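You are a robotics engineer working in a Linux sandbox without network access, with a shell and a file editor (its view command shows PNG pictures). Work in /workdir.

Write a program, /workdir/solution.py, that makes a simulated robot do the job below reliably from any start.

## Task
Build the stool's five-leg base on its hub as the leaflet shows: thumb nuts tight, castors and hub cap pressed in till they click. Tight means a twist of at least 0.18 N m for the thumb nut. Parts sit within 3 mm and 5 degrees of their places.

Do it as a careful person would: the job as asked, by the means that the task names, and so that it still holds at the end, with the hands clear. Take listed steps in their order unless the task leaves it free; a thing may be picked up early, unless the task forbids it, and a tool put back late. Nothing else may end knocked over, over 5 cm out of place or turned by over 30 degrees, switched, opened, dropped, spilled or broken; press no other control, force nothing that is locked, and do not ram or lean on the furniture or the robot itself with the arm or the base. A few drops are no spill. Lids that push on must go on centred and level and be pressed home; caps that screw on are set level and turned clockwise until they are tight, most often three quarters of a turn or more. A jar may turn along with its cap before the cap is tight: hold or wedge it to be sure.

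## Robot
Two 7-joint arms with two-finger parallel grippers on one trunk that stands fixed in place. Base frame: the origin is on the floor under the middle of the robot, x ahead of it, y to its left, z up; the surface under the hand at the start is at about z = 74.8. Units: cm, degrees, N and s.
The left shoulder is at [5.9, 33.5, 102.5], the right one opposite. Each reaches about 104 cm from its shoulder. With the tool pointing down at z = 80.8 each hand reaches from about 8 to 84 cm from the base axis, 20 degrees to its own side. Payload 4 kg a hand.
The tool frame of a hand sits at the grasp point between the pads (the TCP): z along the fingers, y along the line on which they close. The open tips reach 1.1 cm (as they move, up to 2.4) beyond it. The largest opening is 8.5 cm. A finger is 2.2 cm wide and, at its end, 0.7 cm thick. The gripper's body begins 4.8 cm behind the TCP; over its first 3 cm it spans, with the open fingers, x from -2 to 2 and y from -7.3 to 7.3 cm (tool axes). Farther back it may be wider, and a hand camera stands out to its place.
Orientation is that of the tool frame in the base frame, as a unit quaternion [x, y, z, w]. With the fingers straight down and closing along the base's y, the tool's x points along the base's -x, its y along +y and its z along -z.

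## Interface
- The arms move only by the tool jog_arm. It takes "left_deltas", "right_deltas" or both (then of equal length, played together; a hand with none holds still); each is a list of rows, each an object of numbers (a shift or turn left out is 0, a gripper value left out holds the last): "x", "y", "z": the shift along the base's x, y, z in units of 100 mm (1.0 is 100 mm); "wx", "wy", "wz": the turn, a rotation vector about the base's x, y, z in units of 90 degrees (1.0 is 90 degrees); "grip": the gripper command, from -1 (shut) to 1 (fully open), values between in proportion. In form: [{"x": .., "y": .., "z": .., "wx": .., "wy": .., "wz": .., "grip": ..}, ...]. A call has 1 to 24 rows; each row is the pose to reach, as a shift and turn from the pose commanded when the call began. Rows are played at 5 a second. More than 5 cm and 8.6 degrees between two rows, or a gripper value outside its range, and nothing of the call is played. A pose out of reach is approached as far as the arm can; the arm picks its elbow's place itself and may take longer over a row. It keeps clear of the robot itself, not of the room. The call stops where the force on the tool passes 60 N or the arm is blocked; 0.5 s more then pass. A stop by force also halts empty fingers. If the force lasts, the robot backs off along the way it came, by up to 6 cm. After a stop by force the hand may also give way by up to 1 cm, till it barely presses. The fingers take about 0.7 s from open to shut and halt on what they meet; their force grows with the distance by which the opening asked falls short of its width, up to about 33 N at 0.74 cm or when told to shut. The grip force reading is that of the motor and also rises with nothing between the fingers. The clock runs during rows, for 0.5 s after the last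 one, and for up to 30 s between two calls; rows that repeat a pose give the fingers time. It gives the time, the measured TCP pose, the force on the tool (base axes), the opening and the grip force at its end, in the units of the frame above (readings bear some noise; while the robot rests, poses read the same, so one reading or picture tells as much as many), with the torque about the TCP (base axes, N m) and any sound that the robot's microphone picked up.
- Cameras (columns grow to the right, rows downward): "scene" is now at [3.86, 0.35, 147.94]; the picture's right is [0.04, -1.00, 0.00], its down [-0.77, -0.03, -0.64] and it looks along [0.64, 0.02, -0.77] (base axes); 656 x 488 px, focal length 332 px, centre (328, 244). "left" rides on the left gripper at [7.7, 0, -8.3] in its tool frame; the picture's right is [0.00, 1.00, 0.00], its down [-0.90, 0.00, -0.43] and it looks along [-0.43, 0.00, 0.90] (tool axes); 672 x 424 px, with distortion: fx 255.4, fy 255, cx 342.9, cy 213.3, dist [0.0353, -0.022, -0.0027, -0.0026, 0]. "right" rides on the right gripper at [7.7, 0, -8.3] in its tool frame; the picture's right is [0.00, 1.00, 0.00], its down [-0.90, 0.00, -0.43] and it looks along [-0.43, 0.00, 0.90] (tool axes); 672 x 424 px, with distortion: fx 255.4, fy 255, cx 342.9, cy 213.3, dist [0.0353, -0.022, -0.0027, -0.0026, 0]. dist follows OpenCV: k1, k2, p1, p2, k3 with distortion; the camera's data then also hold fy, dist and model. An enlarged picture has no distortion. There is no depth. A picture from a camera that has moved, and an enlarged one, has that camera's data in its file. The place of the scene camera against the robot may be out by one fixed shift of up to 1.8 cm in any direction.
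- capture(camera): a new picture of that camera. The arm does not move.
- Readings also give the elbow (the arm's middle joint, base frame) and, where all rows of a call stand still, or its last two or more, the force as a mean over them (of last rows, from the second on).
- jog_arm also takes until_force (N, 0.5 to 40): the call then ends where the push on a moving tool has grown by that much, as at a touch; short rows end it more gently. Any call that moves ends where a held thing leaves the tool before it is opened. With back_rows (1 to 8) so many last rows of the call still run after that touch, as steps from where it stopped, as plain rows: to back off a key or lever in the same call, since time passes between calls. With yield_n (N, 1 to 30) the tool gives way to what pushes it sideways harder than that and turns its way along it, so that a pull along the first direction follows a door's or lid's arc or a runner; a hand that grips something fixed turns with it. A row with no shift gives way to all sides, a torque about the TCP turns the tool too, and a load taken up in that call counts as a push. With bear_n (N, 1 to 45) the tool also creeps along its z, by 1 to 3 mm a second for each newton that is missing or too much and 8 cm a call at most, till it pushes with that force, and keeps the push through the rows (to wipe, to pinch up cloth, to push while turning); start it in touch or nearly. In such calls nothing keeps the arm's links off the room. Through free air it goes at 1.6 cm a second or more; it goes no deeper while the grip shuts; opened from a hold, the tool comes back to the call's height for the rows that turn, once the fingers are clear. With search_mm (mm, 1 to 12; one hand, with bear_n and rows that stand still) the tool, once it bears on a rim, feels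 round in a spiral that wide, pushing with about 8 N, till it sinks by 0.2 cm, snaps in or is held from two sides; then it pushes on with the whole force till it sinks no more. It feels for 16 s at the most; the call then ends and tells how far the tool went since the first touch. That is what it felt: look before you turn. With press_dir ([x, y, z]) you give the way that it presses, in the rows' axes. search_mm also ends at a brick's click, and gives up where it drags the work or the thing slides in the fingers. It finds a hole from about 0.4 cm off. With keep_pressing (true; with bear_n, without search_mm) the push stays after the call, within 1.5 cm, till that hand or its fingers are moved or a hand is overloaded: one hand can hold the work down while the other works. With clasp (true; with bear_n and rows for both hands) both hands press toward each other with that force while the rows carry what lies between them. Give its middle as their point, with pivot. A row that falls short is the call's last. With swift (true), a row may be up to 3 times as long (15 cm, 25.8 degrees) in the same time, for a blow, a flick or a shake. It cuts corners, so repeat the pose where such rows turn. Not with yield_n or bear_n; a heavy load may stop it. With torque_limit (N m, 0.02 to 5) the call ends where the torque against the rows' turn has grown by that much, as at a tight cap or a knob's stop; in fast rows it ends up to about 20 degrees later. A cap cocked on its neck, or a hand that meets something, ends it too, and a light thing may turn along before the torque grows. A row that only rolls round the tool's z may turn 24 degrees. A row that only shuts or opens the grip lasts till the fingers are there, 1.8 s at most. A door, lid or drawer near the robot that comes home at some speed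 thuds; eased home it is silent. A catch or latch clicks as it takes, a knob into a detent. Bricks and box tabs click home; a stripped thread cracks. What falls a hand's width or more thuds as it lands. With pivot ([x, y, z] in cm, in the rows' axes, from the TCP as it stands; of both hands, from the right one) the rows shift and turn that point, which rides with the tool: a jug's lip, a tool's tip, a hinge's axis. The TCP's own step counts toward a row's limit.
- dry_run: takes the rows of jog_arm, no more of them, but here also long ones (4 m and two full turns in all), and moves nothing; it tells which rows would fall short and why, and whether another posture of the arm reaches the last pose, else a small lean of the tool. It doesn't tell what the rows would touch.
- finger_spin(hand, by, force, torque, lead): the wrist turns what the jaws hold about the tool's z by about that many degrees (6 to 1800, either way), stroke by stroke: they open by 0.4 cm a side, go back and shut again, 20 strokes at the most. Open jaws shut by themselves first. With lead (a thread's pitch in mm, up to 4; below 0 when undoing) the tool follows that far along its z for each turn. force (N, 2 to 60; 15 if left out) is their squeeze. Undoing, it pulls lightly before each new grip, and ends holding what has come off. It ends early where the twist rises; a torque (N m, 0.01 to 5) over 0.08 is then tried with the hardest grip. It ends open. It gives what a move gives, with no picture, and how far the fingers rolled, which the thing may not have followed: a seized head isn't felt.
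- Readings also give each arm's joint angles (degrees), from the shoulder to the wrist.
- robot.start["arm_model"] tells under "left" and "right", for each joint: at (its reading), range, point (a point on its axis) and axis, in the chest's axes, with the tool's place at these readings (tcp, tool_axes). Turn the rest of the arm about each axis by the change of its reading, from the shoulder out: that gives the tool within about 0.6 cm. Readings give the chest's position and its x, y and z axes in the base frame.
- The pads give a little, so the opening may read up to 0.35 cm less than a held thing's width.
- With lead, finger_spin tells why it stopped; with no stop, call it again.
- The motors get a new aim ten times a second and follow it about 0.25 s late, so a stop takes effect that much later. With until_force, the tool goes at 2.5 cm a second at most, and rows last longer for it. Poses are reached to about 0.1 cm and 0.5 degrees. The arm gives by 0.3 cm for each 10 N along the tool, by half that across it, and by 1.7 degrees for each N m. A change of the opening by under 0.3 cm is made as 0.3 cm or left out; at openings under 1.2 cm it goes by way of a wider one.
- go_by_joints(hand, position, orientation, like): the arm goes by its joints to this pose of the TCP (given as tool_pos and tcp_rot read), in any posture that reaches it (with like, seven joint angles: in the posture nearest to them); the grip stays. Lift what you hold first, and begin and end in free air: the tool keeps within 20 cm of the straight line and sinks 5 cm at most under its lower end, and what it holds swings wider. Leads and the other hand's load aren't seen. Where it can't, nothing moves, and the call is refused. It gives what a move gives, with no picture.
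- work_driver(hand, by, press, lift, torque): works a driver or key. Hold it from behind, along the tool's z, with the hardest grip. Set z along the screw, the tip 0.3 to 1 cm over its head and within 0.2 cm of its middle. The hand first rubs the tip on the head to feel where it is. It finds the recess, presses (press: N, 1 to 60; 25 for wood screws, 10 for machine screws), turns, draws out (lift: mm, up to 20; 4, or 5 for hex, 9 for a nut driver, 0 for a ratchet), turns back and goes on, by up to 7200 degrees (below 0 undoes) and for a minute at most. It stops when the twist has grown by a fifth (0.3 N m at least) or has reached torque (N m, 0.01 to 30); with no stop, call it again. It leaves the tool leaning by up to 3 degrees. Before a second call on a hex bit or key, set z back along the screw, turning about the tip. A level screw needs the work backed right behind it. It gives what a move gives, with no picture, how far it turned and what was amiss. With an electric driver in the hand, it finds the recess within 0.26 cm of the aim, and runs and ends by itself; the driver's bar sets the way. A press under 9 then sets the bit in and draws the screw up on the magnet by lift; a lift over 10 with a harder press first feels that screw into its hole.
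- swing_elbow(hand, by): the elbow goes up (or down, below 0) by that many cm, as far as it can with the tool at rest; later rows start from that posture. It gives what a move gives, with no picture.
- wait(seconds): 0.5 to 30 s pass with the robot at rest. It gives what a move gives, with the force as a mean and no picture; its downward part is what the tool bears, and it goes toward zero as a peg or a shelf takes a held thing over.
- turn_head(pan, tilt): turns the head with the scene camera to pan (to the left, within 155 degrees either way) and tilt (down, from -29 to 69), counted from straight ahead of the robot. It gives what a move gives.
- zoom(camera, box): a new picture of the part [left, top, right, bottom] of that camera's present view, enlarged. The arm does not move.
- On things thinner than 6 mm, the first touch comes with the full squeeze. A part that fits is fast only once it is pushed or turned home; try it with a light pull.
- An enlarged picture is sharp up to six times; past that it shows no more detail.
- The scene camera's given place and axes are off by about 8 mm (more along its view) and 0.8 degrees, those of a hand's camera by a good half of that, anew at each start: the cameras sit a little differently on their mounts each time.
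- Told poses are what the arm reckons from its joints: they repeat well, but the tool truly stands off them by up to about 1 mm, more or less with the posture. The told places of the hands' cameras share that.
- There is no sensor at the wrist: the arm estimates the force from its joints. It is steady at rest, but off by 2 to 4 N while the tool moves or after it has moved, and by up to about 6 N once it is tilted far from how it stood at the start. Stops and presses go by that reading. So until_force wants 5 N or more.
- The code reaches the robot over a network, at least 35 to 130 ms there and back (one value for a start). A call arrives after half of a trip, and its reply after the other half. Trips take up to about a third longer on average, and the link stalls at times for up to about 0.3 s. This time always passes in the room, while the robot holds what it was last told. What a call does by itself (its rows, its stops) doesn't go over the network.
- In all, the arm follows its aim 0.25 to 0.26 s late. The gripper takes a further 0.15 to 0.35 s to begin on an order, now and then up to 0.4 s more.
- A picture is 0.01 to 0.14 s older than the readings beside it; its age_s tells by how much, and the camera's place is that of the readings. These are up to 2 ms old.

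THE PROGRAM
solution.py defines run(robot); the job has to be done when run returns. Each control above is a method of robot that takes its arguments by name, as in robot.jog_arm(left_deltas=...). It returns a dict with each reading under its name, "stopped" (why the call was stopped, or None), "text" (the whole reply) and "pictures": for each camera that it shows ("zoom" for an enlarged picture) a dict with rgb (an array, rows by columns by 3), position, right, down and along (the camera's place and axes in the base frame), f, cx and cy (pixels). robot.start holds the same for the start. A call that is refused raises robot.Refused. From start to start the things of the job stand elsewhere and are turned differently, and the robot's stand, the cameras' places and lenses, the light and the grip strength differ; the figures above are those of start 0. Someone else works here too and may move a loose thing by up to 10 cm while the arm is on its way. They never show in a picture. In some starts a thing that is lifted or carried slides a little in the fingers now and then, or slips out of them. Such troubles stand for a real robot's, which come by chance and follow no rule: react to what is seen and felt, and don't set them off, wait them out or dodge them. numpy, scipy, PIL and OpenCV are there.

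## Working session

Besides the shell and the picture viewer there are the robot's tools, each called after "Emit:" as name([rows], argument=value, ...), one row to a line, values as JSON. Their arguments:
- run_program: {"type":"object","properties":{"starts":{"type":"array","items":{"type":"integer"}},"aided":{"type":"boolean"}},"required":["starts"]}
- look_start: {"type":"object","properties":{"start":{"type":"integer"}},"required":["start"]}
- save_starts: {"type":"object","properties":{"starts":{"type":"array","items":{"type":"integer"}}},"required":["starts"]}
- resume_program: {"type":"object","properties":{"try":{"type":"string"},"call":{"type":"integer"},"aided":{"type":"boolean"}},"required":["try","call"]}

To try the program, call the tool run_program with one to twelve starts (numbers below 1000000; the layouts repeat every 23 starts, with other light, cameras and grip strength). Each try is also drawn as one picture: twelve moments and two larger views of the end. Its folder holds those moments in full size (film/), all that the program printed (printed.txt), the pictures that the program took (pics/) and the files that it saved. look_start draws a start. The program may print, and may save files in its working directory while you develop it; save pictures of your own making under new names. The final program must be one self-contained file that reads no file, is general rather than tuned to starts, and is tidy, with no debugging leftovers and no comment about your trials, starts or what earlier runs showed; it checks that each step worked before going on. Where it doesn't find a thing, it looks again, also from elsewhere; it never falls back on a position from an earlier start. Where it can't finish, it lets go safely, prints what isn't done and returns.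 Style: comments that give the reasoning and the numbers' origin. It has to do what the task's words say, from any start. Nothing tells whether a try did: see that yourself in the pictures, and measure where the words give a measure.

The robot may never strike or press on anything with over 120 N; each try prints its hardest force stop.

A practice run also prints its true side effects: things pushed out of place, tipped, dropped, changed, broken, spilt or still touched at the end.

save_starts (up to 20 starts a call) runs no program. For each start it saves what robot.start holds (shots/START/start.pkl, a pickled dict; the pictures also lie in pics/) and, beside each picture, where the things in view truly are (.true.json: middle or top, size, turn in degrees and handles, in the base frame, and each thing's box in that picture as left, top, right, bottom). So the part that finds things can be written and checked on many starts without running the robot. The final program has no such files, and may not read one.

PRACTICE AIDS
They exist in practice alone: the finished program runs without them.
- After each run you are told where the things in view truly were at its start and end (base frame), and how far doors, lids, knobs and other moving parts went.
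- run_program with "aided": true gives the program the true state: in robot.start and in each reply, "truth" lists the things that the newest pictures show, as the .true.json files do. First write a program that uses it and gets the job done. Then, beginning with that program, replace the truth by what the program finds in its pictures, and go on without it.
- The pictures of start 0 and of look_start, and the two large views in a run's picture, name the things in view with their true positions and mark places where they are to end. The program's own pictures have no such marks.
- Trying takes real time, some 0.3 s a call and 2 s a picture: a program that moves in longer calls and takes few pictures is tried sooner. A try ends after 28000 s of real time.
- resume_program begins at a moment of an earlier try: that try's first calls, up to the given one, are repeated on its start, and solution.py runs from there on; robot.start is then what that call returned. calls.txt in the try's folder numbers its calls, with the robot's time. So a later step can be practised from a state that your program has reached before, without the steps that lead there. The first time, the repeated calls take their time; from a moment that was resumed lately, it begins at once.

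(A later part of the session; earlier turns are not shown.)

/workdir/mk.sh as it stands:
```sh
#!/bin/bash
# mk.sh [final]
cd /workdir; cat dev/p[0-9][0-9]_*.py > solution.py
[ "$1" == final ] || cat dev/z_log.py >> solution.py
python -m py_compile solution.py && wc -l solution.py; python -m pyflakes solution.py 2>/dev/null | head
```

```bash
cd /workdir; cat dev/p60_planner.py
```

```text
# ----------------------------------------------------------------------------------------------
# Planning: which part to take, with which hand and grip, and where to put it
# ----------------------------------------------------------------------------------------------

Grips = collections.namedtuple("Grips", "holds picks widths costs")
Spot = collections.namedtuple("Spot", "pose base")  # base: the fixed thing that takes the part there, or None
Move = collections.namedtuple("Move", "cost thing arm hold pick width spare spot")

ALL_ROUND = np.arange(0.0, 360, 15)


def grips(centre, closing, approach, width, bites, pitches=(0,), cost=0.0, askew=0, aside=0):
    """Grips that close along one line through a part: the tool's pose in the part's frame, when it holds and when it picks.

    A bite is how far the fingertips reach past that line; the first is the best. The tool is pitched about
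    the line, and the pads may stand aside of it. Askew, the tool is also rolled when it picks, and the closing
    pads turn the part square.
    """
    frame = pose(centre, np.column_stack([np.cross(closing, approach), closing, approach]))
    for (rank, bite), pitch, flip in itertools.product(enumerate(bites), pitches, (0, 180)):
        at, back = frame @ turn(EY, pitch), shift(aside, 0, bite - fingertip(width)) @ turn(EZ, flip)
        yield at @ back, at @ turn(EX, askew) @ back, width, cost + 0.4 * rank


def is_clear_of(kind, hold, width):
    """Whether nothing of a part but what they grip is in the fingers' way, with 0.15 cm to spare."""
    x, y, z = carried(inverse(hold), kind.shape.edge_points).T
    return np.abs(y[(np.abs(x) < 1.25) & (z < fingertip(width) + 0.15)]).max() < width / 2 + 0.1


def leg_grips():
    for x, cost in ((4.5, 0.0), (6.3, 0.15), (8.2, 0.4), (3.2, 0.5), (10.0, 0.8)):
        width = 3.2 - 0.09 * max(0, x - 2.7)
        yield from grips((x, 0, 1.2), EY, -EZ, width, (0.7, 0.35, 0), (0, 15, -15, 30, -30, 45, -45), cost)
        # These are for legs that lie almost out of reach, on their backs or on their sides.
        for askew in (12, -12, 22, -22):
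            yield from grips((x, 0, 1.2), EY, -EZ, width, (0.1, -0.3), (0, 15, -15, 30, -30), cost + 2 + abs(askew) / 12, askew)
        yield from grips((x, 0, 1.2), EY, EZ, width, (0, 0.6), (0, 20, -20), cost)
        for side in (EY, -EY):
            yield from grips((x, 0, 1.2), EZ, side, LEG_HEIGHT, (-0.2, 0.6), (0, 20, -20), cost)


def ring_grips():
    """By the outside of the collar, with the fingertips just over the plate."""
    for closing in turn(EZ, np.arange(0.0, 180, 12))[:, :3, 0]:
        yield from grips((0, 0, 0.8), closing, -EZ, 5.72, (0.33,))
        yield from grips((0, 0, 0.8), closing, -EZ, 5.72, (0.15,), (10, -10), 1.5)


def round_grips(height, width, bites, low_height):
    """Across the widest part of a nut or the cap.

    When it lies upside down, only the pads' corners can get at it from the side; low_height is for those.
    """
    for closing in turn(EZ, ALL_ROUND[:12])[:, :3, 0]:
        yield from grips((0, 0, height), closing, -EZ, width, bites, ALL_ROUND)
        for side in (1, -1):
            yield from grips((0, 0, low_height), closing, EZ, width, (0.25,), side * np.array([30, 45, 60]), 0.5, aside=0.75 * side)


def nut_grips():
    """By the knob. The fingertips have to stay over the hub's tube when the nut is home."""
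    return round_grips(1.85, 2.6, (0.53, 0.25), 1.7)


def castor_grips():
    # Across the wheels' faces: the grip for pressing it in.
    yield from grips((-0.3, 0, 0), EY, -EZ, 4.4, (1.2, 0.6), ALL_ROUND)
    # From the neck to the end of the hood: pitched by 45 degrees, this stands a lying castor up.
    yield from grips((-0.12, 0, -0.45), EX, -EZ, 4.8, (1.3, 0.7), ALL_ROUND, 0.2)
    # From the hood to the tread, to get a lying castor out of a tight place. Near the stem only the upper wheel will do.
    for side, angle in itertools.product((EY, -EY), range(30, 151, 15)):
        closing = turn(EY, -angle)[:3, 0]
        options = grips(-0.15 * closing - 1.3 * side, closing, side, 4.3, (1.6, 0.7, 0.35, 0), (0, 15, -15, 30, -30), 1.0)
        yield from (grip for grip in options if is_clear_of(CASTOR, grip[0], 4.3))


def cap_grips():
    return round_grips(1.3, 4.7, (0.3, 0, -0.3), 1.15)


GRIPS = {kind: Grips(*map(np.array, zip(*family())))
         for kind, family in ((LEG, leg_grips), (RING, ring_grips), (NUT, nut_grips), (CASTOR, castor_grips), (CAP, cap_grips))}
# How much wider than the part the fingers open, their margin to the sides, and the cost of having no more room.
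FITS = ((2.0, 0.6, 0.0), (1.3, 0.4, 0.7), (0.8, 0.2, 1.8), (0.6, 0, 4.0))
LETTING_GO = 0.9  # the fingers open by this much to let go
STEEPEST = 66  # beyond this lean the gripper's body comes too near the table
# A part is turned over in stages, and only let go where it lies still, so that it doesn't roll away.
# These are the directions in the part that are up at each stage, the last stage first.
STAGES = {LEG: [[EZ]], RING: [[EZ]], NUT: [[EZ], [EX]], CAP: [[EZ], [EX]], CASTOR: [[EY, -EY], [ON_ITS_HOOD, EX]]}


def spun(kind, spots):
    """The spots with every turn about the part's axis that makes no difference to it."""
    turns = FIFTHS if kind is RING else turn(EZ, np.arange(0.0, 360, 30)) if kind.round else [np.eye(4)]
    return [Spot(spot.pose @ T, spot.base) for spot in spots for T in turns]


def is_seat(spot):
    return spot.base is not None and spot.base.kind is not KIT


def distance_to_segments(points, starts, ends):
    points, starts, spans = points[..., None, :2], starts[:, :2], (ends - starts)[:, :2]
    share = np.clip(np.sum((points - starts) * spans, -1) / np.sum(spans * spans, -1), 0, 1)
    return np.linalg.norm(points - starts - share[..., None] * spans, axis=-1).min(-1)


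class Planner:
    def __init__(self, scene, arms):
        self.scene, self.arms = scene, arms
        self.shunned = []  # tool poses at which something has failed

    def heights(self, *without):
        return Heights(self.scene, [thing for thing in self.scene.things if thing not in without])

    def seats(self, kind):
        """The places for this kind of part in the finished base that are still empty."""
        stand = self.scene.all(STAND)[0]
        studs = stand.pose @ FIFTHS @ shift(STUD_CIRCLE)
        if kind is CASTOR:
            # The leaflet shows the wheels trailing outward. Before the legs are in, their seats stand for them.
            legs = [leg for leg in self.scene.all(LEG) if leg.fixed]
            legs = legs if len(legs) == LEG.count else [Thing(LEG, T) for T in studs]
            spots = [Spot(leg.pose @ shift(LEG_LENGTH + STEM_OFFSET, 0, LEG_HEIGHT + STEM_COLLAR), leg) for leg in legs]
        else:
            poses = {LEG: studs, RING: [stand.pose @ shift(z=LEG_HEIGHT)], NUT: studs @ shift(z=LEG_HEIGHT + RING_PLATE),
                     CAP: [stand.pose @ shift(z=TUBE_TOP - CAP_PLUG)]}[kind]
            spots = [Spot(T, stand) for T in poses]
        seated = [thing.pose[:3, 3] for thing in self.scene.all(kind) if thing.fixed]
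        return [spot for spot in spots if all(np.linalg.norm(at - spot.pose[:3, 3]) > 2.5 for at in seated)]

    def seat_of(self, thing):
        """The empty seat that a loose part is at, or None."""
        return next((seat for seat in spun(thing.kind, self.seats(thing.kind)) if are_near(seat.pose, thing.pose, 1.2, 20)), None)

    def holes(self):
        """The poses of a castor that stands in the kit's rail."""
        return [Spot(kit.pose @ hole @ turn(EZ, yaw) @ shift(STEM_OFFSET, 0, STEM_COLLAR), kit)
                for kit in self.scene.all(KIT) for hole in RAIL_HOLES for yaw in ALL_ROUND]

    def hole_of(self, thing):
        """The spot in the rail that a thing stands in, or None."""
        for kit in self.scene.all(KIT) if thing.kind is CASTOR else []:
            collar = carried(thing.pose, (-STEM_OFFSET, 0, -STEM_COLLAR))
            if thing.pose[2, 2] > 0.95 and np.linalg.norm((kit.pose @ RAIL_HOLES)[:, :3, 3] - collar, axis=1).min() < 1:
                return Spot(thing.pose, kit)
        return None

    def in_the_way(self, points, margin=0):
        """Whether points lie where the legs, or castors in the rail, would leave no room for the fingers."""
        stand = self.scene.all(STAND)[0].pose
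        tips = carried(stand @ FIFTHS, (STUD_CIRCLE + LEG_LENGTH, 0, 0))
        near = distance_to_segments(points, np.tile(stand[:3, 3], (5, 1)), tips) < 6.5 + margin
        for kit in self.scene.all(KIT):
            holes = (kit.pose @ RAIL_HOLES)[:, :3, 3]
            near = near | (distance_to_segments(points, holes[:1], holes[-1:]) < 5.5 + margin)
        return near

    def clearings(self, thing, heights):
        """Level, free places for a thing, spread out, and those nearest to the hub first."""
        radius = thing.kind.shape.radius
        points = square(56, 2.5).reshape(-1, 3) + (60, 0, 0)
        # An upright hand reaches 72 cm from its shoulder; what lies farther out is hard to take again.
        near = np.min([np.linalg.norm((points - arm.shoulder)[:, :2], axis=1) for arm in self.arms], 0) < 74
        points = points[near & (self.scene.within_table(points) > radius + 3) & ~self.in_the_way(points, 1)]
        flat, room = round(radius, 1), round(radius + 2.5, 1)
        points[:, 2] = heights.rise(points, flat)
        # The kit's pins are low enough for the fingers to stay over them.
        points = points[(heights.rise(points, -flat) > -0.05) & (heights.rise(points, room) < 0.9) & (points[:, 2] < heights.table_height + 1)]
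        hub = self.scene.all(STAND)[0].pose[:3, 3]
        chosen = []
        for point in sorted(points, key=lambda p: np.linalg.norm(p - hub) + 0.5 * np.linalg.norm(p - thing.centre)):
            if all(np.linalg.norm(point - other) > 7 for other in chosen):
                chosen.append(point)
        return chosen

    def lying(self, kind, ups, places, lift=0):
        """Spots for a kind of part to lie with one of these directions in it pointing up, turned any way, at these places."""
        spots = []
        for attitude in (swing(up, EZ) for up in ups):
            middle, low = carried(attitude, kind.shape.middle), carried(attitude, kind.shape.corners)[:, 2].min()
            base = turn(EZ, np.arange(0.0, 360, 30)) @ shift(-middle[0], -middle[1], lift - low) @ attitude
            spots += [Spot(T, None) for place in places for T in pose(place) @ base]
        return spots

    def effort(self, arm, T):
        """The cost of working at tool poses T, with the hand also backing off along its fingers, and rising."""
        cost = np.where(lean_of(T) < STEEPEST, (lean_of(T) / 40) ** 2, np.inf)
        for poses, weight in ((T, 1.0), (T @ shift(z=-HOVER), 0.3), (shift(z=6) @ T, 0.3)):
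            open_ = np.isfinite(cost)
            cost[open_] += weight * arm.strain(poses[open_])
        failures = sum(are_near(T, failed, 3, 20) for owner, failed in self.shunned if owner is arm)
        return cost + np.where(failures < 3, 4 * failures, np.inf)

    def picks(self, arm, kind, T, heights):
        """The numbers of the grips by which an arm can take a part at T, their costs, and the fingers' spare opening."""
        family = GRIPS[kind]
        at = T @ family.picks
        # A camera that hangs low sees the part from the side, which tells its place badly.
        cost = family.costs + self.effort(arm, at) + 0.8 * np.maximum(0, -at[:, 2, 0])
        spare = np.zeros(len(cost))
        for width in np.unique(family.widths):
            left = np.flatnonzero(np.isfinite(cost) & (family.widths == width))
            for extra, margin, price in FITS:
                if len(left):
                    poses = np.stack([at[left], at[left] @ shift(z=-HOVER / 2), at[left] @ shift(z=-HOVER)])
                    clear = headroom(heights, poses, width, width + extra, margin).min(0) > 0.12
                    cost[left[clear]] += price
                    spare[left[clear]] = extra
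                    left = left[~clear]
        index = np.flatnonzero(spare)
        return index, cost[index], spare[index]

    def deliveries(self, arm, kind, index, spots):
        """The cost of setting a part down, for each of these grips and each spot."""
        family = GRIPS[kind]
        poses = np.array([spot.pose for spot in spots]) @ family.holds[index, None]
        lean = lean_of(poses)
        # In a seat, a nut is turned about the tool's axis, and a push fit wants a straight push.
        seating = np.where(lean > {NUT: 1, CAP: 1, CASTOR: 32}.get(kind, STEEPEST), np.inf, lean / 30)
        if kind is CASTOR:
            # It is pressed in by its wheels, and best with the camera on the side of its stem.
            seating += np.where(family.widths[index] == 4.4, 0.8 * (family.holds[index, 0, 0] > 0), np.inf)[:, None]
        cost = np.where([is_seat(spot) for spot in spots], seating, 0)
        cost[np.isfinite(cost)] += self.effort(arm, poses[np.isfinite(cost)])
        return cost

    def moves(self, thing, spots, heights, now=True):
        """The ways to take a thing to one of the spots in one go, the cheapest first.

        If that isn't for now, what stands at the spots is left out of account.
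        """
        kind, family = thing.kind, GRIPS[thing.kind]
        body = kind.shape.edge_points[::4]
        if now and spots:
            # A part may touch what is fixed at its spot, but nothing loose.
            rises = heights.loose.rise(carried(np.array([spot.pose for spot in spots]), body), 0.4).max(1)
            spots = [spot for spot, rise in zip(spots, rises) if rise < 0 or not spot.base]
        if not spots:
            return
        covered = heights.loose.rise(carried(thing.pose, body), -0.2).max() > 0.5
        distance = np.linalg.norm(np.array([spot.pose[:3, 3] for spot in spots]) - thing.centre, axis=1)
        options = []
        for arm in self.arms:
            index, cost, spare = self.picks(arm, kind, thing.pose, heights)
            cost += 3 * covered + 0.8 * arm.is_at(arm.parking, 1, 5)
            # Keep to a plan that the hand is already poised for.
            cost -= 1.5 * is_poised(arm, thing.pose @ family.picks[index])
            total = cost[:, None] + self.deliveries(arm, kind, index, spots) + 0.01 * distance
            # Where there are many spots, the few best grips for each will do.
            best = np.argsort(total, 0)[:3 + 1000 // len(spots)]
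            options += [(total[g, s], arm, index[g], spare[g], s) for (_, s), g in np.ndenumerate(best) if np.isfinite(total[g, s])]
        for cost, arm, g, spare, s in sorted(options, key=lambda option: option[0]):
            if not now or room_to_let_go(heights, spots[s].pose @ family.holds[g], family.widths[g]):
                yield Move(cost, thing, arm, family.holds[g], thing.pose @ family.picks[g], family.widths[g], spare, spots[s])

    def direct(self, thing, spots, *without):
        return next(self.moves(thing, spots, self.heights(thing, *without)), None)

    def by_way_of(self, thing, stops, spots, now):
        """The move to one of the stops that is best when the move on to one of the spots is counted too."""
        heights, best, tried = self.heights(thing), None, set()
        for move in self.moves(thing, stops, heights):
            if best and (len(tried) >= 25 or move.cost > best.cost):
                break
            # However a round thing is turned at a stop, it goes on from there in the same way.
            stop = move.spot.pose[:3, 3 if thing.kind.round else slice(4)].round(2).tobytes()
            if stop not in tried:
                tried.add(stop)
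                onward = next(self.moves(Thing(thing.kind, move.spot.pose), spots, heights, now), None)
                if onward:
                    best = cheapest([best, move._replace(cost=move.cost + onward.cost)])
        return best

    def stage(self, thing, now):
        """A move that brings a thing nearer to being seated: to the rail, to a free place, or more upright."""
        kind, spots = thing.kind, spun(thing.kind, self.seats(thing.kind))
        if kind is CASTOR:
            move, spots = self.by_way_of(thing, self.holes(), spots, now), self.holes()
            if move:
                return move
        places = self.clearings(thing, self.heights(thing))
        # If it can't be turned at all where it is, it first goes to a more open place as it lies.
        as_it_lies = [kind.levelled(thing.pose)[2, :3]]
        for count, ups in enumerate(STAGES[kind] + [as_it_lies], kind is CASTOR):
            if kind is LEG and ups is as_it_lies:
                return self.tip_over(thing, places)
            for some in (places[:14], places[14:]):
                move = self.by_way_of(thing, self.lying(kind, ups, some), spots, now)
                if move:
                    return move._replace(cost=move.cost + 3 * count)
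            spots = spots + self.lying(kind, ups, places[::3])
        return None

    def tip_over(self, leg, places):
        """A leg can't be rolled by a quarter turn in the fingers, so it is let go just past its balance and falls on."""
        tilt = angle_between(leg.pose[:3, 2], EZ)
        # Its section of 3.2 by 2.4 cm balances at 53 degrees from flat. The lower finger needs room under it.
        for angle, lift in ((30, 0), (42, 0.2), (118, 0.8)):
            ups = carried(turn(EX, np.array([angle, -angle])), EZ)
            move = tilt > angle + 15 and self.direct(leg, self.lying(LEG, ups, places, lift))
            if move:
                return move._replace(cost=move.cost + 8)
        return None

    def unblock(self, things, spots):
        """A move that takes away a loose thing which keeps one of the things from being taken, or from its spot."""
        for thing in things:
            places = np.array([thing.centre] + [spot.pose[:3, 3] for spot in spots])
            distance = {other: np.linalg.norm(places - other.centre, axis=1).min() for other in self.scene.loose() if other is not thing}
            for other in sorted(distance, key=distance.get)[:3]:
                if distance[other] < 15 and ((spots and self.direct(thing, spots, other)) or self.hems_in(other, thing)):
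                    move = self.stage(other, False)
                    if move:
                        return move
        return None

    def hems_in(self, other, thing):
        """Whether there are far more ways to take a thing once the other is gone."""
        counts = [sum(len(self.picks(arm, thing.kind, thing.pose, heights)[0]) for arm in self.arms)
                  for heights in (self.heights(thing), self.heights(thing, other))]
        return counts[1] > 2 * counts[0]

    def next_move(self, kind):
        """The next move toward seating one more part of this kind, or None if there is none."""
        # Things are cleared away while the legs don't yet hem them in; the small ones first, before the rail fills.
        clutter = [thing for thing in self.scene.loose() if thing.kind in PARTS[PARTS.index(kind) + 1:]
                   and thing.kind is not RING and self.in_the_way(thing.centre) and not self.hole_of(thing)]
        things, spots = self.scene.loose(kind), spun(kind, self.seats(kind))
        return (cheapest(self.stage(thing, False) for thing in clutter if thing.kind is not CASTOR)
                or cheapest(self.stage(thing, False) for thing in clutter if thing.kind is CASTOR)
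                or cheapest(self.direct(thing, spots) for thing in things)
                or cheapest(self.stage(thing, True) for thing in things)
                or self.unblock(clutter, []) or self.unblock(things, spots))


def cheapest(moves):
    return min(filter(None, moves), key=lambda move: move.cost, default=None)


def is_poised(arm, picks):
    """Whether the hand hovers before these poses, near enough to go straight to them."""
    return are_near(picks @ shift(z=-HOVER), arm.tool, 2.5, 18)


def room_to_let_go(heights, T, width):
    poses = np.stack([T, T @ shift(z=-HOVER / 2), T @ shift(z=-HOVER)])
    return headroom(heights, poses, width, width + LETTING_GO, 0.2).min() > 0
```

```bash
cd /workdir; cat dev/p70_job.py; cat dev/z_log.py
```

```text
# ----------------------------------------------------------------------------------------------
# The job
# ----------------------------------------------------------------------------------------------

# How far above its place a part first meets its counterpart, and how far above it a light push leaves it:
# a nut on the first thread, a castor or the cap on its catch.
ENTRY = {LEG: STUD_TOP, RING: TUBE_TOP - LEG_HEIGHT, NUT: STUD_TOP - LEG_HEIGHT - RING_PLATE, CASTOR: STEM_LENGTH, CAP: CAP_PLUG}
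SHORT_OF_HOME = {LEG: 0.3, RING: 0.3, NUT: 0.74, CASTOR: 0.55, CAP: 0.45}
PUSHES = {CASTOR: (24, 30), CAP: (15, 22, 30)}  # N; the task says that push fits take up to 30
TWIST = 0.26  # N m: the task's 0.18, and a margin for the error of the wrist's reading


def felt_hold(tool, hold, goal):
    """How a castor sits in the fingers, if its stem has gone part way into its hole and jammed there.

    Whatever the hand had to go aside for that is put down to a turn about the line between the pads.
    """
    stem = (-STEM_OFFSET, 0, -STEM_COLLAR - STEM_LENGTH / 2)
    believed = carried(tool @ inverse(hold), stem)
    miss = carried(goal, stem) - believed
    if not 0 < -miss[2] < STEM_LENGTH - 0.5:
        return hold
    way = np.cross(tool[:3, 1], believed - tool[:3, 3])[:2]
    return hold @ turn(EY, -np.degrees(miss[:2] @ way / (way @ way)))


class Job:
    def __init__(self, robot):
        self.link, self.scene, self.head = Link(robot), Scene(), Camera("scene")
        self.arms = [Arm(self.link, "left"), Arm(self.link, "right")]
        self.planner = Planner(self.scene, self.arms)
        self.last_look = None
        self.studied = []  # places that were looked at from above since the last move
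        self.sought = None  # what was missing when the robot last looked everywhere

    def use(self, arm):
        """Only one arm is over the table at a time, and it starts afresh if it has wound itself up."""
        for other in self.arms:
            if other is not arm or other.is_wound_up:
                other.park(self.planner.heights())

    # Looking round

    def head_picture(self):
        def boxes(picture):
            picture.set_balance(self.scene)
            self.scene.find_table(picture)
            picture.set_balance(self.scene)
            corners = picture.pixels(picture.slopes(np.column_stack([self.scene.table, [self.scene.table_height] * 4])))
            low, high = np.maximum(corners.min(0), 0), np.minimum(corners.max(0), picture.tiles[0][1].shape[1::-1])
            size = (high - low) / (3, 2)
            return [(low + size * k - 4, low + size * (k + np.ones(2)) + 4) for k in np.ndindex(3, 2)]

        self.use(None)
        return self.link.picture(self.head, boxes)

    def read_table(self, picture):
        middle = np.array([*self.scene.table.mean(0), self.scene.table_height])
        self.scene.search(picture, FIXTURES, middle, 70)
        picture.set_balance(self.scene)
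        self.scene.refresh(picture, middle, 65)

    def view(self, arm, point, distance, radius, upright=0):
        """A picture of a point from the easiest place to see it from, or None if there is no such place."""
        self.use(arm)
        heights = self.planner.heights()
        poses, strain = arm.viewpoints(point, distance, heights)
        if not len(poses):
            return None
        slant = angle_between(carried(poses, HAND_CAMERA) - point, EZ)
        arm.travel(poses[np.argmin(strain + upright * slant / 12)], heights)
        return arm.look(self.scene, point, radius)

    def look_everywhere(self):
        """With the head, and then with the hands from close by for as long as a part is missing."""
        self.read_table(self.head_picture())
        hub = self.scene.all(STAND)[0].pose[:3, 3]
        points = square(7, 20).reshape(-1, 3) + hub
        points = points[self.scene.within_table(points) > 0]
        for point in sorted(points, key=lambda p: (p[1] > hub[1], np.linalg.norm(p - hub))):
            if self.scene.missing(PARTS):
                picture = self.view(self.arms[int(point[1] <= hub[1])], point, 28, 15)
                if picture:
                    self.scene.refresh(picture, point, 13)
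        self.sought = len(self.scene.things)

    def calibrate(self, arm, first):
        """Finds where the hand's camera truly sits, from views of the hub with the hand turned and leaning every way."""
        scene, stand, heights = self.scene, self.scene.all(STAND)[0], self.planner.heights()
        hub, views = stand.pose[:3, 3], []
        for distance in (29, 22, 29, 22, 29, 22):
            poses, cost = arm.viewpoints(hub, distance, heights)
            if views:
                cost -= np.min([angle_between(poses[:, :3, 0], T[:3, 0]) / 60 + angle_between(poses[:, :3, 2], T[:3, 2]) / 25
                                for T in views], 0)
            views += [poses[np.argmin(cost)]] if len(poses) else []
        self.use(arm)
        pictures = []
        for T in sorted(views, key=lambda T: arm.posture(T).roll):
            try:
                arm.travel(T, heights)
            except Setback:
                pass  # a view from nearby serves as well
            pictures.append(arm.look(scene, hub, 9))
        if first:
            # The head's camera may be 3 cm out. From here on everything is reckoned as this arm sees it.
            self.move_scene(fit(scene, pictures, stand, stand.pose, leeway(2, (0, 0, 2)), (4, 4, 3, 2, 1.5), count=200) @ inverse(stand.pose))
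            for picture in pictures:
                picture.set_balance(scene)
        T = fit(scene, pictures, stand, stand.pose, leeway(1, (0, 0, 1)) if first else leeway(0.2, 0),
                (2, 2, 1.5, 1, 0.7, 0.5, 0.3, 0.2, 0.15, 0.1, 0.1), leeway(0.7, 0.7), 500)
        shown, length = np.sum([edge_evidence(scene, picture, stand, T) for picture in pictures], 0)
        if shown < 0.35 * length:
            arm.camera.mount = np.eye(4)
            raise Setback(f"the {arm.name} camera's pictures of the hub don't agree")
        if first:
            self.move_scene(T @ inverse(stand.pose))
        else:
            arm.offset += (stand.pose - T)[:3, 3]

    def move_scene(self, T):
        for thing in self.scene.things:
            thing.pose = T @ thing.pose
        self.scene.table = carried(T, np.column_stack([self.scene.table, np.zeros(4)]))[:, :2]
        self.scene.table_height += T[2, 3]

    def get_ready(self, pan):
        scene = self.scene
        scene.things.clear()
        self.head.mount = np.eye(4)
        self.link.call("turn_head", pan=pan, tilt=50)
        picture = self.head_picture()
        self.read_table(picture)
        if not scene.all(STAND):
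            raise Setback("the hub isn't to be seen")
        stand = scene.all(STAND)[0]
        seen_at = stand.pose
        for arm in self.arms:
            self.calibrate(arm, arm is self.arms[0])
        # With the hub known, the head's camera can be set right too, and its picture read again.
        self.head.mount = inverse(picture.told) @ stand.pose @ inverse(seen_at) @ picture.told
        fit(scene, [picture], stand, stand.pose, leeway(0, 0), (1, 0.7, 0.5, 0.3, 0.2), leeway(1, 0.7), 500)
        scene.things[:] = [stand]
        scene.find_table(picture)
        self.read_table(picture)
        for kit in scene.all(KIT):
            picture = self.view(self.arms[int(kit.pose[1, 3] < 0)], kit.pose[:3, 3] + RAIL_TOP * EZ, 27, 17)
            if picture:
                kit.pose = fit(scene, [picture], kit, kit.pose, leeway((1, 1, 0), (0, 0, 1)), (1, 0.7, 0.4, 0.25, 0.15), count=600)

    # Moving a part

    def inspect(self, move):
        """Brings the hand to hover before a part and looks at it from there, since it may have been moved."""
        arm, thing = move.arm, move.thing
        self.use(arm)
        if not self.is_feasible(move):
            return
        if abs(arm.opening - move.width - move.spare) > 0.3:
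            arm.grip(move.width + move.spare)
        if not self.attempt(arm.travel, move.pick @ shift(z=-HOVER), self.planner.heights()):
            self.planner.shunned.append((arm, move.pick))
            return
        self.last_look = arm.look(self.scene, thing.centre, thing.kind.shape.radius + 2)
        self.scene.refresh(self.last_look, thing.centre, 13)
        found = min(self.scene.loose(thing.kind), key=lambda other: np.linalg.norm(other.centre - thing.centre), default=thing)
        if np.linalg.norm(found.centre - thing.centre) < 12 and not self.is_confirmed(found):
            if self.was_studied(found):
                self.planner.shunned.append((arm, move.pick))
            self.study(arm, found)

    def study(self, arm, thing):
        """Looks at a part from straight above, where it shows best."""
        self.studied.append(thing.centre)
        picture = self.view(arm, thing.centre, 21, thing.kind.shape.radius + 2, upright=1)
        if picture:
            self.scene.refresh(picture, thing.centre, 13)

    def was_studied(self, thing):
        return any(np.linalg.norm(place - thing.centre) < 3 for place in self.studied)

    def is_feasible(self, move):
        goal = move.spot.pose @ move.hold
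        if move.arm.can_follow([move.pick, goal], self.planner.heights(move.thing)):
            return True
        reaches = move.arm.can_follow([move.pick], self.planner.heights(move.thing))
        self.planner.shunned += 2 * [(move.arm, goal if reaches else move.pick)]
        return False

    def is_confirmed(self, thing):
        return thing.seen_in is self.last_look and thing.trust > (0.4 if self.was_studied(thing) else SURE)

    def reach_for(self, move):
        """Puts the open fingers round a part, and tells whether it lies between them as planned."""
        arm, thing = move.arm, move.thing
        if abs(arm.opening - move.width - move.spare) > 0.15:
            arm.grip(move.width + move.spare)
        arm.move(move.pick @ shift(z=-HOVER + 0.5))
        # The force reading wanders while the arm moves, so one stop doesn't prove an obstacle.
        if not (arm.move(move.pick, 0.35, until_force=8) or arm.move(move.pick, 0.2, until_force=7)):
            return False
        if not arm.is_at(move.pick, 0.04, 0.3):
            arm.move(move.pick)
        # Somebody may have moved it even now.
        return self.sits_at(arm.look(self.scene, thing.centre, thing.kind.shape.radius + 1), thing, thing.pose, 0.6, 12)

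    def take(self, move):
        """Grips a part and tells whether that worked; if not, the hand is back where it hovered."""
        arm = move.arm
        if self.reach_for(move):
            arm.grip(0)
            if abs(arm.opening - move.width) < 0.3:
                return True
            arm.grip(move.width + move.spare)
        arm.move(move.pick @ shift(z=-HOVER))
        return False

    def lift(self, arm, height):
        """Pulls lightly on what the hand holds, and tells whether it came along."""
        target = shift(z=height) @ arm.tool
        return arm.move(target, 0.3, until_force=11) or (arm.move(target, 0.2, until_force=7))

    def sight_in(self, arm, thing, hold, spot):
        """From one picture over the spot: how the part sits in the fingers now, and where exactly it has to go."""
        kind, tool = thing.kind, arm.tool
        thing.pose = tool @ inverse(hold)
        picture = arm.look(self.scene, (thing.centre + spot.pose[:3, 3]) / 2, kind.shape.radius + 2.5)
        # The pads fix the part along their line. It can slide between them, most easily downward, and turn about that line.
        # A castor's turn can't be told from the wheels' side, where its stem is hidden.
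        told = not (kind is CASTOR and hold[0, 0] > 0.7)
        T = fit(self.scene, [picture], thing, thing.pose, leeway((0.08, 0.04, 0.15), (0.7, 1.5 * told, 2), tool, tool),
                (0.3, 0.2, 0.12, 0.08))
        slid = fit(self.scene, [picture], thing, thing.pose, leeway((0.4, 0.05, 0.7), (3, 10 * told, 5), tool, tool),
                   (1, 1, 0.7, 0.4, 0.2, 0.12, 0.08))
        shares = [np.divide(*edge_evidence(self.scene, picture, thing, option)) for option in (T, slid)]
        if max(shares) < 0.3:
            raise Setback(f"the {kind.name} doesn't sit in the fingers as it should")
        thing.pose = slid if shares[1] > shares[0] + 0.08 else T
        goal = spot.pose
        if spot.base:
            # The arm's own reckoning is up to a millimetre out, and differently so in each posture.
            base = spot.base
            seen = fit(self.scene, [picture.cropped()], base, base.pose, leeway((0.12, 0.12, 0.03), (0, 0, 0.15)), (0.3, 0.2, 0.12, 0.08), count=1200)
            goal = seen @ inverse(base.pose) @ goal
        if kind.round and kind is not RING:
            goal = goal @ turn(EZ, step_of(inverse(goal) @ thing.pose)[5])
        return inverse(thing.pose) @ tool, goal

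    def lower(self, arm, kind, hold, goal, spot):
        """Sets a part down lightly, and tells whether it has gone as deep as it should."""
        def gap():
            return (arm.tool @ inverse(hold) - goal)[2, 3]

        arm.move_exactly(shift(z=(ENTRY[kind] if spot.base else 0) + 0.5) @ goal @ hold)
        arm.move(shift(z=-0.3) @ goal @ hold, 0.17, until_force=6)
        if spot.base and gap() > SHORT_OF_HOME[kind]:
            arm.push(8, search_mm=3)
        # A castor that meets nothing on its way down has gone by the side of its hole.
        return not spot.base or (-0.25 if kind is CASTOR else -0.5) < gap() < SHORT_OF_HOME[kind]

    def press_home(self, arm, kind):
        """Presses a castor or the cap till it clicks, and tells whether it did."""
        for force in PUSHES[kind]:
            if not self.link.has_clicked():
                arm.push(force)
        return self.link.has_clicked()

    def drive_home(self, arm, kind, spot):
        if is_seat(spot) and kind in PUSHES:
            arm.push(PUSHES[kind][-1])

    def tighten(self, arm):
        """Spins a nut down, and tells whether it became tight."""
        arm.gripping = False  # the spin ends with the fingers open
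        # The nut has six turns to go, and a call makes two or more.
        for _ in range(5):
            reply = self.link.call("finger_spin", hand=arm.name, by=1800, lead=1.0, torque=TWIST, force=15)
            if "torque" in (reply["stopped"] or ""):
                return True
        return False

    def let_go(self, arm, width):
        if arm.opening < width + LETTING_GO - 0.3:
            arm.grip(width + LETTING_GO)
        arm.move(arm.tool @ shift(z=-HOVER), 0.8)

    def deliver(self, move, spot):
        arm, thing, hold, kind = move.arm, move.thing, move.hold, move.thing.kind
        heights, above = self.planner.heights(thing), shift(z=(ENTRY[kind] if spot.base else 0) + 1.2)
        arm.travel(above @ spot.pose @ hold, heights, carried(inverse(hold), kind.shape.edge_points[::5]))
        for _ in range(3):
            hold, goal = self.sight_in(arm, thing, hold, spot)
            self.link.sounds.clear()
            if self.lower(arm, kind, hold, goal, spot) and (not is_seat(spot) or kind not in PUSHES or self.press_home(arm, kind)):
                break
            height = (above @ goal @ hold - arm.tool)[2, 3]
            if kind is CASTOR:
                hold = felt_hold(arm.tool, hold, goal)
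            if not self.lift(arm, height):
                self.drive_home(arm, kind, spot)  # it has caught after all
                break
        else:
            raise Setback(f"the {kind.name} doesn't go in")
        self.leave(move, spot, goal, 0.3, 5)

    def leave(self, move, spot, goal, length, degrees):
        """Tightens a nut, lets go of the part, and looks whether it sits within so many cm and degrees of its goal."""
        arm, thing = move.arm, move.thing
        fast = is_seat(spot) and (thing.kind is not NUT or self.tighten(arm))
        self.let_go(arm, move.width)
        thing.pose, thing.trust = goal, SURE
        self.last_look = picture = arm.look(self.scene, thing.centre, thing.kind.shape.radius + 2.5)
        if fast and self.sits_at(picture, thing, goal, length, degrees):
            thing.pose, thing.fixed = spot.pose, True
        self.scene.refresh(picture, thing.centre, 13)

    def sits_at(self, picture, thing, goal, length, degrees):
        """Whether the picture shows a part within so many cm and degrees of a pose."""
        T = fit(self.scene, [picture], thing, goal, leeway((0.2, 0.2, 0.3), 3), (0.6, 0.4, 0.25, 0.15, 0.1))
        share = np.divide(*edge_evidence(self.scene, picture, thing, T))
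        away = np.linalg.norm(carried(T - goal, thing.kind.shape.middle))
        return share > 0.35 and away < length and turned_apart(thing.kind, T, goal) < degrees

    def transfer(self, move):
        arm, thing, planner = move.arm, move.thing, self.planner
        origin = planner.hole_of(thing) or Spot(move.pick @ inverse(move.hold), None)
        if not self.is_feasible(move):
            return
        self.last_look, self.studied = None, []
        if not self.take(move):
            planner.shunned.append((arm, move.pick))
            return
        thing.trust = 0
        if not self.lift(arm, 1.5):
            self.leave_stuck(move)
            return
        try:
            self.deliver(move, move.spot)
        except Setback as setback:
            if not arm.holds_something:
                raise
            print(f"{setback}; it goes back to be taken anew")
            planner.shunned.append((arm, move.spot.pose @ move.hold))
            self.deliver(move, origin)

    def leave_stuck(self, move):
        """A part that doesn't come along is either wedged, or has caught in its seat and is now driven fully home."""
        arm, thing = move.arm, move.thing
        spot = self.planner.seat_of(thing) or Spot(thing.pose, None)
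        arm.move(move.pick)
        self.planner.shunned.append((arm, move.pick))
        self.drive_home(arm, thing.kind, spot)
        self.leave(move, spot, spot.pose, 0.6, 10)

    def let_go_safely(self):
        """Any hand that still holds a part sets it down where it is; then the hands rise."""
        for arm in self.arms:
            if not arm.is_at(arm.parking, 1, 5):
                if arm.holds_something:
                    arm.move(shift(z=self.scene.table_height - arm.tool[2, 3]) @ arm.tool, 0.3, until_force=6)
                    arm.grip(arm.opening + LETTING_GO)
                arm.move(shift(z=max(0, self.scene.table_height + 14 - arm.tool[2, 3])) @ arm.tool)

    # The whole

    def unfinished(self):
        """The kinds of part that aren't all in place yet, in the leaflet's order."""
        return [kind for kind in PARTS if sum(thing.fixed for thing in self.scene.all(kind)) < kind.count]

    def step(self):
        if self.scene.missing(PARTS) and len(self.scene.things) != self.sought:
            self.look_everywhere()
        move = self.planner.next_move(self.unfinished()[0])
        if move is None:
            self.planner.shunned.clear()
            raise Setback(f"there is no way to go on with the {self.unfinished()[0].name}")
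        if self.is_confirmed(move.thing) and is_poised(move.arm, move.pick):
            self.transfer(move)
        else:
            self.inspect(move)

    def attempt(self, action, *arguments):
        """Does something, and tells whether it went without a setback."""
        try:
            action(*arguments)
        except Setback as setback:
            print(setback)
            return False
        return True

    def build(self):
        if not any(self.attempt(self.get_ready, pan) for pan in (0, -15, 15)):
            return
        setbacks = 0
        # A part takes two steps a move and seldom more than three moves; the limit only ends a vain circle.
        for _ in range(220):
            if not self.unfinished() or setbacks > 20:
                break
            if not self.attempt(self.step):
                setbacks += 1
                self.attempt(self.let_go_safely)
                self.attempt(self.look_everywhere)


def run(robot):
    job = Job(robot)
    job.build()
    job.attempt(job.let_go_safely)
    job.attempt(job.use, None)
    for kind in job.unfinished():
        left = kind.count - sum(thing.fixed for thing in job.scene.all(kind))
        print(f"Not done: {kind.name}, {left} of {kind.count} not in place")
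    if not job.unfinished():
        print("The base is built.")


# ======================= development logging (not part of the solution) =======================
import pickle as _pk, time as _tm, traceback as _tb, sys as _sys
np.set_printoptions(precision=2, suppress=True, linewidth=200)
_LOG = open('log.txt', 'w', buffering=1); _CALLS = open('calls.log', 'w', buffering=1)
_D = dict(n=0, job=None, truth=None, t0=_tm.time(), clock=0)
def _log(*a): print('#%d t%.0f' % (_D['n'], _D['clock']), *a, file=_LOG)
_print = print
def print(*a, **k):
    if 'file' not in k: _log('PRINT', *a)
    _print(*a, **k)
def _wrap(cls, name, before=None, after=None):
    f = getattr(cls, name)
    def g(self, *a, **k):
        c = before(self, *a, **k) if before else None
        r = f(self, *a, **k)
        if after: after(self, r, c, *a, **k)
        return r
    setattr(cls, name, g)
def _after_call(self, r, c, control, **k):
    _D['n'] += 1; _D['clock'] = r.get('clock', _D['clock'])
    if r.get('truth'): _D['truth'] = r['truth']
    h = k.get('hand') or next((x[:-7] for x in k if x.endswith('_deltas')), None)
    opt = {a: b for a, b in k.items() if not a.endswith('_deltas') and a not in ('hand', 'box')}
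    rows = k.get(str(h) + '_deltas')
    s = '%d t%.0f %s %s %s %s' % (_D['n'], _D['clock'], control, h or '', len(rows) if rows else '', opt or '')
    if rows and 'grip' in rows[0]: s += ' grip %.1f' % ((rows[0]['grip'] + 1) * 4.25)
    if h and h + '_tool_pos' in r: s += ' p%s F%s T%s w%s q%s' % (r[h + '_tool_pos'], r[h + '_force'], r[h + '_torque'], r[h + '_grip_width'], np.round(r[h + '_joint angles']).astype(int).tolist())
    ex = {a: b for a, b in r.items() if not a.startswith(('left_', 'right_', 'chest', 'head', 'stopped')) and 'allow' not in a and a not in ('text', 'pictures', 'clock', 'truth')}
    print(s, r.get('stopped') or '', ex or '', file=_CALLS)
    if r.get('heard'): _log('   heard', r['heard'])
    if any('short' in a for a in r): _log('   short', [b for a, b in r.items() if 'short' in a][0][-170:])
    if r.get('stopped') and 'until_force' not in k and control != 'finger_spin': _log('   stopped', r['stopped'][:150], {a: b for a, b in ex.items() if 'went' in a})
    if control == 'finger_spin': _log('   spin', r.get('fingers rolled'), r.get('stopped'))
_wrap(Link, 'call', after=_after_call)
def _state():
    j = _D['job']
    return dict(things=[(t.kind.name, t.pose.copy(), t.fixed, t.trust) for t in j.scene.things], table=j.scene.table, h=j.scene.table_height)
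def _after_pic(self, p, c, camera, boxes, **known):
    tiles = [dict(s, rgb=cv2.imencode('.png', s['rgb'])[1]) for s, _ in p.tiles]
    arm = next((a for a in _D['job'].arms if a.name == camera.name), None)
    p.tag = _D['n']
    _pk.dump(dict(_state(), tiles=tiles, cam=camera.name, mount=camera.mount, offset=known.get('offset', np.zeros(3)).copy(), tool=arm and arm.tool, opening=arm and arm.opening, truth=_D['truth']), open('look%04d.pkl' % _D['n'], 'wb'))
_wrap(Link, 'picture', after=_after_pic)
def _desc(t): return '%s%s/%.0f e%.2f' % (t.kind.name, t.centre.round(1), angle_between(t.pose[:3, 2], EZ), t.trust)
def _mv(m): return '%s %s -> %s%s c%.1f w%.1f+%.1f lean %.0f/%.0f' % (m.arm.name, _desc(m.thing), m.spot.base.kind.name if m.spot.base else 'free', m.spot.pose[:3, 3].round(0), m.cost, m.width, m.spare, lean_of(m.pick), lean_of(m.spot.pose @ m.hold))
_wrap(Job, '__init__', after=lambda s, r, c, robot: _D.update(job=s))
_wrap(Job, 'inspect', before=lambda s, m: _log('inspect', _mv(m)))
_wrap(Job, 'transfer', before=lambda s, m: _log('TRANSFER', _mv(m)))
_wrap(Job, 'look_everywhere', before=lambda s: _log('look everywhere; missing', [k.name for k in s.scene.missing(PARTS)]))
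_wrap(Job, 'take', after=lambda s, r, c, m: None if r and abs(m.arm.opening - m.width) < .2 else _log('   take', r, m.arm.opening))
_wrap(Job, 'calibrate', after=lambda s, r, c, arm, first: _log('calibrated', arm.name, step_of(arm.camera.mount), arm.offset, step_of(s.scene.all(STAND)[0].pose)))
_wrap(Job, 'read_table', after=lambda s, r, c, p: _log('table', len(s.scene.things), [_desc(t) for t in s.scene.things if t.edges < .4 or t.kind in FIXTURES]))
def _tr(kind, T):
    names = {LEG: 'stool leg', RING: 'clamp ring', NUT: 'thumb nut', CASTOR: 'stool castor', CAP: 'hub cap'}
    c = carried(T, {LEG: (6.25, 0, 1.2), CASTOR: (0, 0, -1.4), NUT: (0, 0, 1.2), RING: (0, 0, .6), CAP: (0, 0, .9)}[kind])
    L = [t for t in _D['truth'] or [] if t['name'] == names[kind]]
    if not L: return ''
    t = min(L, key=lambda t: np.linalg.norm(c - t['centre']))
    return 'true%s/%s' % ((np.array(t['centre']) - c).round(2), t['tilt'])
def _after_sight(s, r, c, arm, thing, hold, spot):
    _log('   in hand', step_of(inverse(r[0]) @ hold), 'goal', (r[1] - spot.pose)[:3, 3], _tr(thing.kind, thing.pose))
_wrap(Job, 'sight_in', after=_after_sight)
_wrap(Job, 'lower', after=lambda s, r, c, arm, kind, hold, goal, spot: _log('   lower', r, step_of(inverse(goal) @ arm.tool @ inverse(hold)), 'F', arm.reading('force')))
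def _after_sits(s, r, c, p, thing, goal, length, degrees):
    T = fit(s.scene, [p], thing, goal, leeway((0.2, 0.2, 0.3), 3), (0.6, 0.4, 0.25, 0.15, 0.1))
    _log('   sits' if degrees < 12 else '   between', r, 'e%.2f' % np.divide(*edge_evidence(s.scene, p, thing, T)), carried(T - goal, thing.kind.shape.middle), '%.1f' % turned_apart(thing.kind, T, goal), _tr(thing.kind, goal))
    if r and degrees < 12: _D['idle'] = 0
_wrap(Job, 'lift', after=lambda s, r, c, arm, h: r or _log('   lift stuck', arm.reading('force')))
_wrap(Job, 'sits_at', after=_after_sits)
_wrap(Job, 'study', before=lambda s, arm, t: _log('   study', _desc(t)))
class _Abort(Exception): pass
def _before_step(s):
    _D['idle'] = _D.get('idle', -20) + 1
    if _D['idle'] > 22: raise _Abort()
_wrap(Job, 'step', before=_before_step)
def _before_refresh(s, p, c, r): return [(t.kind, t.pose.copy(), t.centre) for t in s.loose()], _tm.process_time()
def _after_refresh(s, r, c, p, centre, radius):
    old, t0 = c; out = []
    for t in s.loose():
        d = [np.linalg.norm(t.centre - x) for k, T, x in old if k is t.kind]
        if (not d or min(d) > .6) and len(old) > 0: out.append('new ' + _desc(t))
    for k, T, x in old:
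        if not any(np.linalg.norm(t.centre - x) < .6 for t in s.loose(k)): out.append('gone %s%s' % (k.name, x.round(1)))
    if out or _tm.process_time() - t0 > 8: _log('   refresh %.0fs' % (_tm.process_time() - t0), '; '.join(out))
_wrap(Scene, 'refresh', before=_before_refresh, after=_after_refresh)
_run = run
def run(robot):
    try: _run(robot)
    except _Abort: _log('ABORT')
    except BaseException:
        _log('CRASH', _tb.format_exc()); raise
    finally: _log('end real %.0f s' % (_tm.time() - _D['t0']))
```

```bash
cd /workdir; cat tmp/t10.py tmp/c4.py; ./mk.sh; (DROP=0.15 python tmp/t10.py 15 100 115 > tmp/o1.txt 2>&1 &) ; (DROP=0.15 python tmp/t10.py 15 115 130 > tmp/o2.txt 2>&1 &)
```

```text
# play the planner through on random layouts:  t10.py first last [drops]
import os; os.environ['OPENBLAS_NUM_THREADS']='1'
exec(open('/workdir/dev/lab.py').read())
cv2.setNumThreads(1)
KN=KINDS
class L: readings={}
def put(arm,T):
    L.readings[arm.name+'_tool_pos']=T[:3,3].tolist(); L.readings[arm.name+'_tcp_rot']=Rotation.from_matrix(T[:3,:3]).as_quat()
SV=[pickle.load(open(f'/workdir/tmp/sv{s}.pkl','rb')) for s in range(12)]
POOL=collections.defaultdict(list)
for things,table,bal in SV:
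    H=[T for n,T,e in things if n=='hub'][0]
    for n,T,e in things: POOL[n].append((carried(T,KN[n].shape.middle)[:2]-H[:2,3],heading(T[:3,0])))
def place(sc,kind,xy,att,H):
    """rest the part level there, or None"""
    T=pose((*xy,0))@pose(-carried(att,kind.shape.middle)*(1,1,0))@att
    P=carried(T,kind.shape.edge_points); r=H.rise(P,0); up=r.max()
    low=P[:,2]<P[:,2].min()+.12
    if up+P[:,2].min()>sc.table_height+1.7 or (r[low]>up-.15).mean()<(.15 if kind is RING else .8) or H.rise(P,.2).max()>up+.05 or H.loose.rise(P+(0,0,up),.6).max()>0.2: return None
    return shift(z=up)@T
def layout(seed):
    rng=np.random.default_rng(seed); sc=Scene(); sc.table_height=74.
    hub=np.array([rng.uniform(45,63),rng.uniform(-8,15)])
    sc.table=np.array([(-22,-60),(50,-60),(50,60),(-22,60.)])+hub
    sc.things=[Thing(STAND,pose((*hub,77.6))),Thing(KIT,pose((*(hub+(.2,-24.5)),74))),Thing(LEAFLET,pose((*(hub+(rng.uniform(24,26),rng.uniform(-5,3))),74)))]
    for kind in (RING,LEG,CASTOR,CAP,NUT):
        for i in range(kind.count):
            H=Heights(sc,sc.things)
            for k in range(999):
                xy,yaw=POOL[kind.name][rng.integers(len(POOL[kind.name]))]
                xy=hub+xy+rng.normal(0,1 if kind is RING else 2,2)
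                att=turn(EZ,yaw+rng.normal(0,8) if kind is LEG else rng.uniform(0,360))@(turn(EX,rng.choice([90,-90])) if kind is CASTOR else np.eye(4))
                T=place(sc,kind,xy,att,H)
                if T is not None and sc.within_table(xy)>4 and min(np.hypot(xy[0]-5.9,abs(xy[1])-33.5),np.hypot(*xy))<80: break
            else: raise Exception(kind.name)
            sc.things.append(Thing(kind,T))
    return sc,rng
def drop(sc,t,rng,at):
    H=Heights(sc,[x for x in sc.things if x is not t]); kind=t.kind
    for k in range(300):
        rest={LEG:[EZ,-EZ,EY,-EY],RING:[EZ],NUT:[EZ,-EZ,(.88,0,.47)],CASTOR:[EY,-EY,(-0.735,0,0.678)],CAP:[EZ,-EZ]}[kind]
        att=turn(EZ,rng.uniform(0,360))@swing(np.array(rest[rng.integers(len(rest))],float),EZ)
        T=place(sc,kind,at[:2]+rng.normal(0,3+k/50,2),att,H)
        if T is not None: t.pose=T; return
def one(s):
    sc,rng=layout(s)
    arms=[Arm(L,'left'),Arm(L,'right')]
    for a in arms: put(a,a.parking)
    P=Planner(sc,arms); out=[]; T0=time.time()
    for i in range(70):
        kind=next((k for k in PARTS if P.seats(k)),None)
        if kind is None: break
        t0=time.time(); m=P.next_move(kind)
        if m is None or i==69:
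            out.append('STUCK '+kind.name+' hub %s'%sc.all(STAND)[0].centre.round()); pickle.dump(([(t.kind.name,t.pose,t.fixed) for t in sc.things],sc.table),open(f'/workdir/tmp/stuck{s}.pkl','wb')); break
        G=m.spot.pose@m.hold
        out.append('%-9s %s %s/%.0f->%s %s c%.1f sp%.1f w%.1f lean %.0f/%.0f t%.1f'%(m.thing.kind.name,m.arm.name[0],m.thing.centre[:2].round(),angle_between(m.thing.pose[:3,2],EZ),m.spot.pose[:2,3].round(),m.spot.base.kind.name if m.spot.base else '-',m.cost,m.spare,m.width,lean_of(m.pick),lean_of(G),time.time()-t0))
        if rng.random()<DROP:
            drop(sc,m.thing,rng,m.thing.centre if rng.random()<.7 else m.spot.pose[:3,3]); out[-1]+=' DROP'
        else:
            m.thing.pose=m.spot.pose; m.thing.fixed=is_seat(m.spot)
            if not m.spot.base and m.thing.kind.tilt(m.thing.pose)>3:
                k=m.thing.kind; T=k.levelled(m.thing.pose); m.thing.pose=shift(z=carried(m.thing.pose,k.shape.corners)[:,2].min()-carried(T,k.shape.corners)[:,2].min())@T
        for a in arms: put(a,a.parking)
        put(m.arm,G@shift(z=-8))
    return s,out,time.time()-T0
def stuck(s):
    things,table=pickle.load(open(f'/workdir/tmp/stuck{s}.pkl','rb')); sc=Scene(); sc.table_height=74.; sc.table=table
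    for n,T,f in things: sc.things.append(Thing(KN[n],T)); sc.things[-1].fixed=f
    arms=[Arm(L,'left'),Arm(L,'right')]
    for a in arms: put(a,a.parking)
    return sc,Planner(sc,arms)
def hmap(sc):
    H=Heights(sc,sc.things); c=H.cell(sc.all(STAND)[0].centre).astype(int)
    im=H.top[c[1]-290:c[1]+240,c[0]-120:c[0]+180].T[::-1,::-1]
    return cv2.applyColorMap(np.clip((im-73)*22,0,255).astype(np.uint8),cv2.COLORMAP_TURBO)[...,::-1]
DROP=float(os.environ.get('DROP',0))
if __name__=='__main__' and len(sys.argv)>2:
    from multiprocessing import Pool
    seeds=range(int(sys.argv[2]),int(sys.argv[3])) if len(sys.argv)==4 and int(sys.argv[3])>int(sys.argv[2]) else [int(a) for a in sys.argv[2:]]
    for s,out,t in Pool(2).imap(one,seeds):
        print(s,len(out),'moves %.0fs'%t,flush=True)
        for o in out:
            if sys.argv[1]=='v' or 'STUCK' in o or float(o.split(' c')[-1].split()[0])>float(sys.argv[1]): print('   ',o)
import sys; A=sys.argv[1:]; sys.argv=sys.argv[:1]
exec(open('/workdir/tmp/t10.py').read())
ims=[]
for s in map(int,A):
    sc,P=stuck(s); kind=next(k for k in PARTS if P.seats(k)); ims.append(hmap(sc))
    print(s,kind.name,'hub',sc.all(STAND)[0].centre.round(),'seats',[x.pose[:2,3].round() for x in P.seats(kind)])
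    spots=spun(kind,P.seats(kind))
    for t in sc.loose():
        if t.kind is kind or P.in_the_way(t.centre):
            H=P.heights(t); E=Heights(sc,[])
            print('   ',t.kind.name,t.centre.round(1),'tilt %.0f'%angle_between(t.pose[:3,2],EZ),'picks',[len(P.picks(a,t.kind,t.pose,H)[0]) for a in P.arms],'free',[len(P.picks(a,t.kind,t.pose,E)[0]) for a in P.arms])
    print('    deliverable',[np.isfinite(P.deliveries(a,kind,np.arange(len(GRIPS[kind].costs)),spots)).sum() for a in P.arms])
show(ims,2,width=530)
2063 solution.py
```

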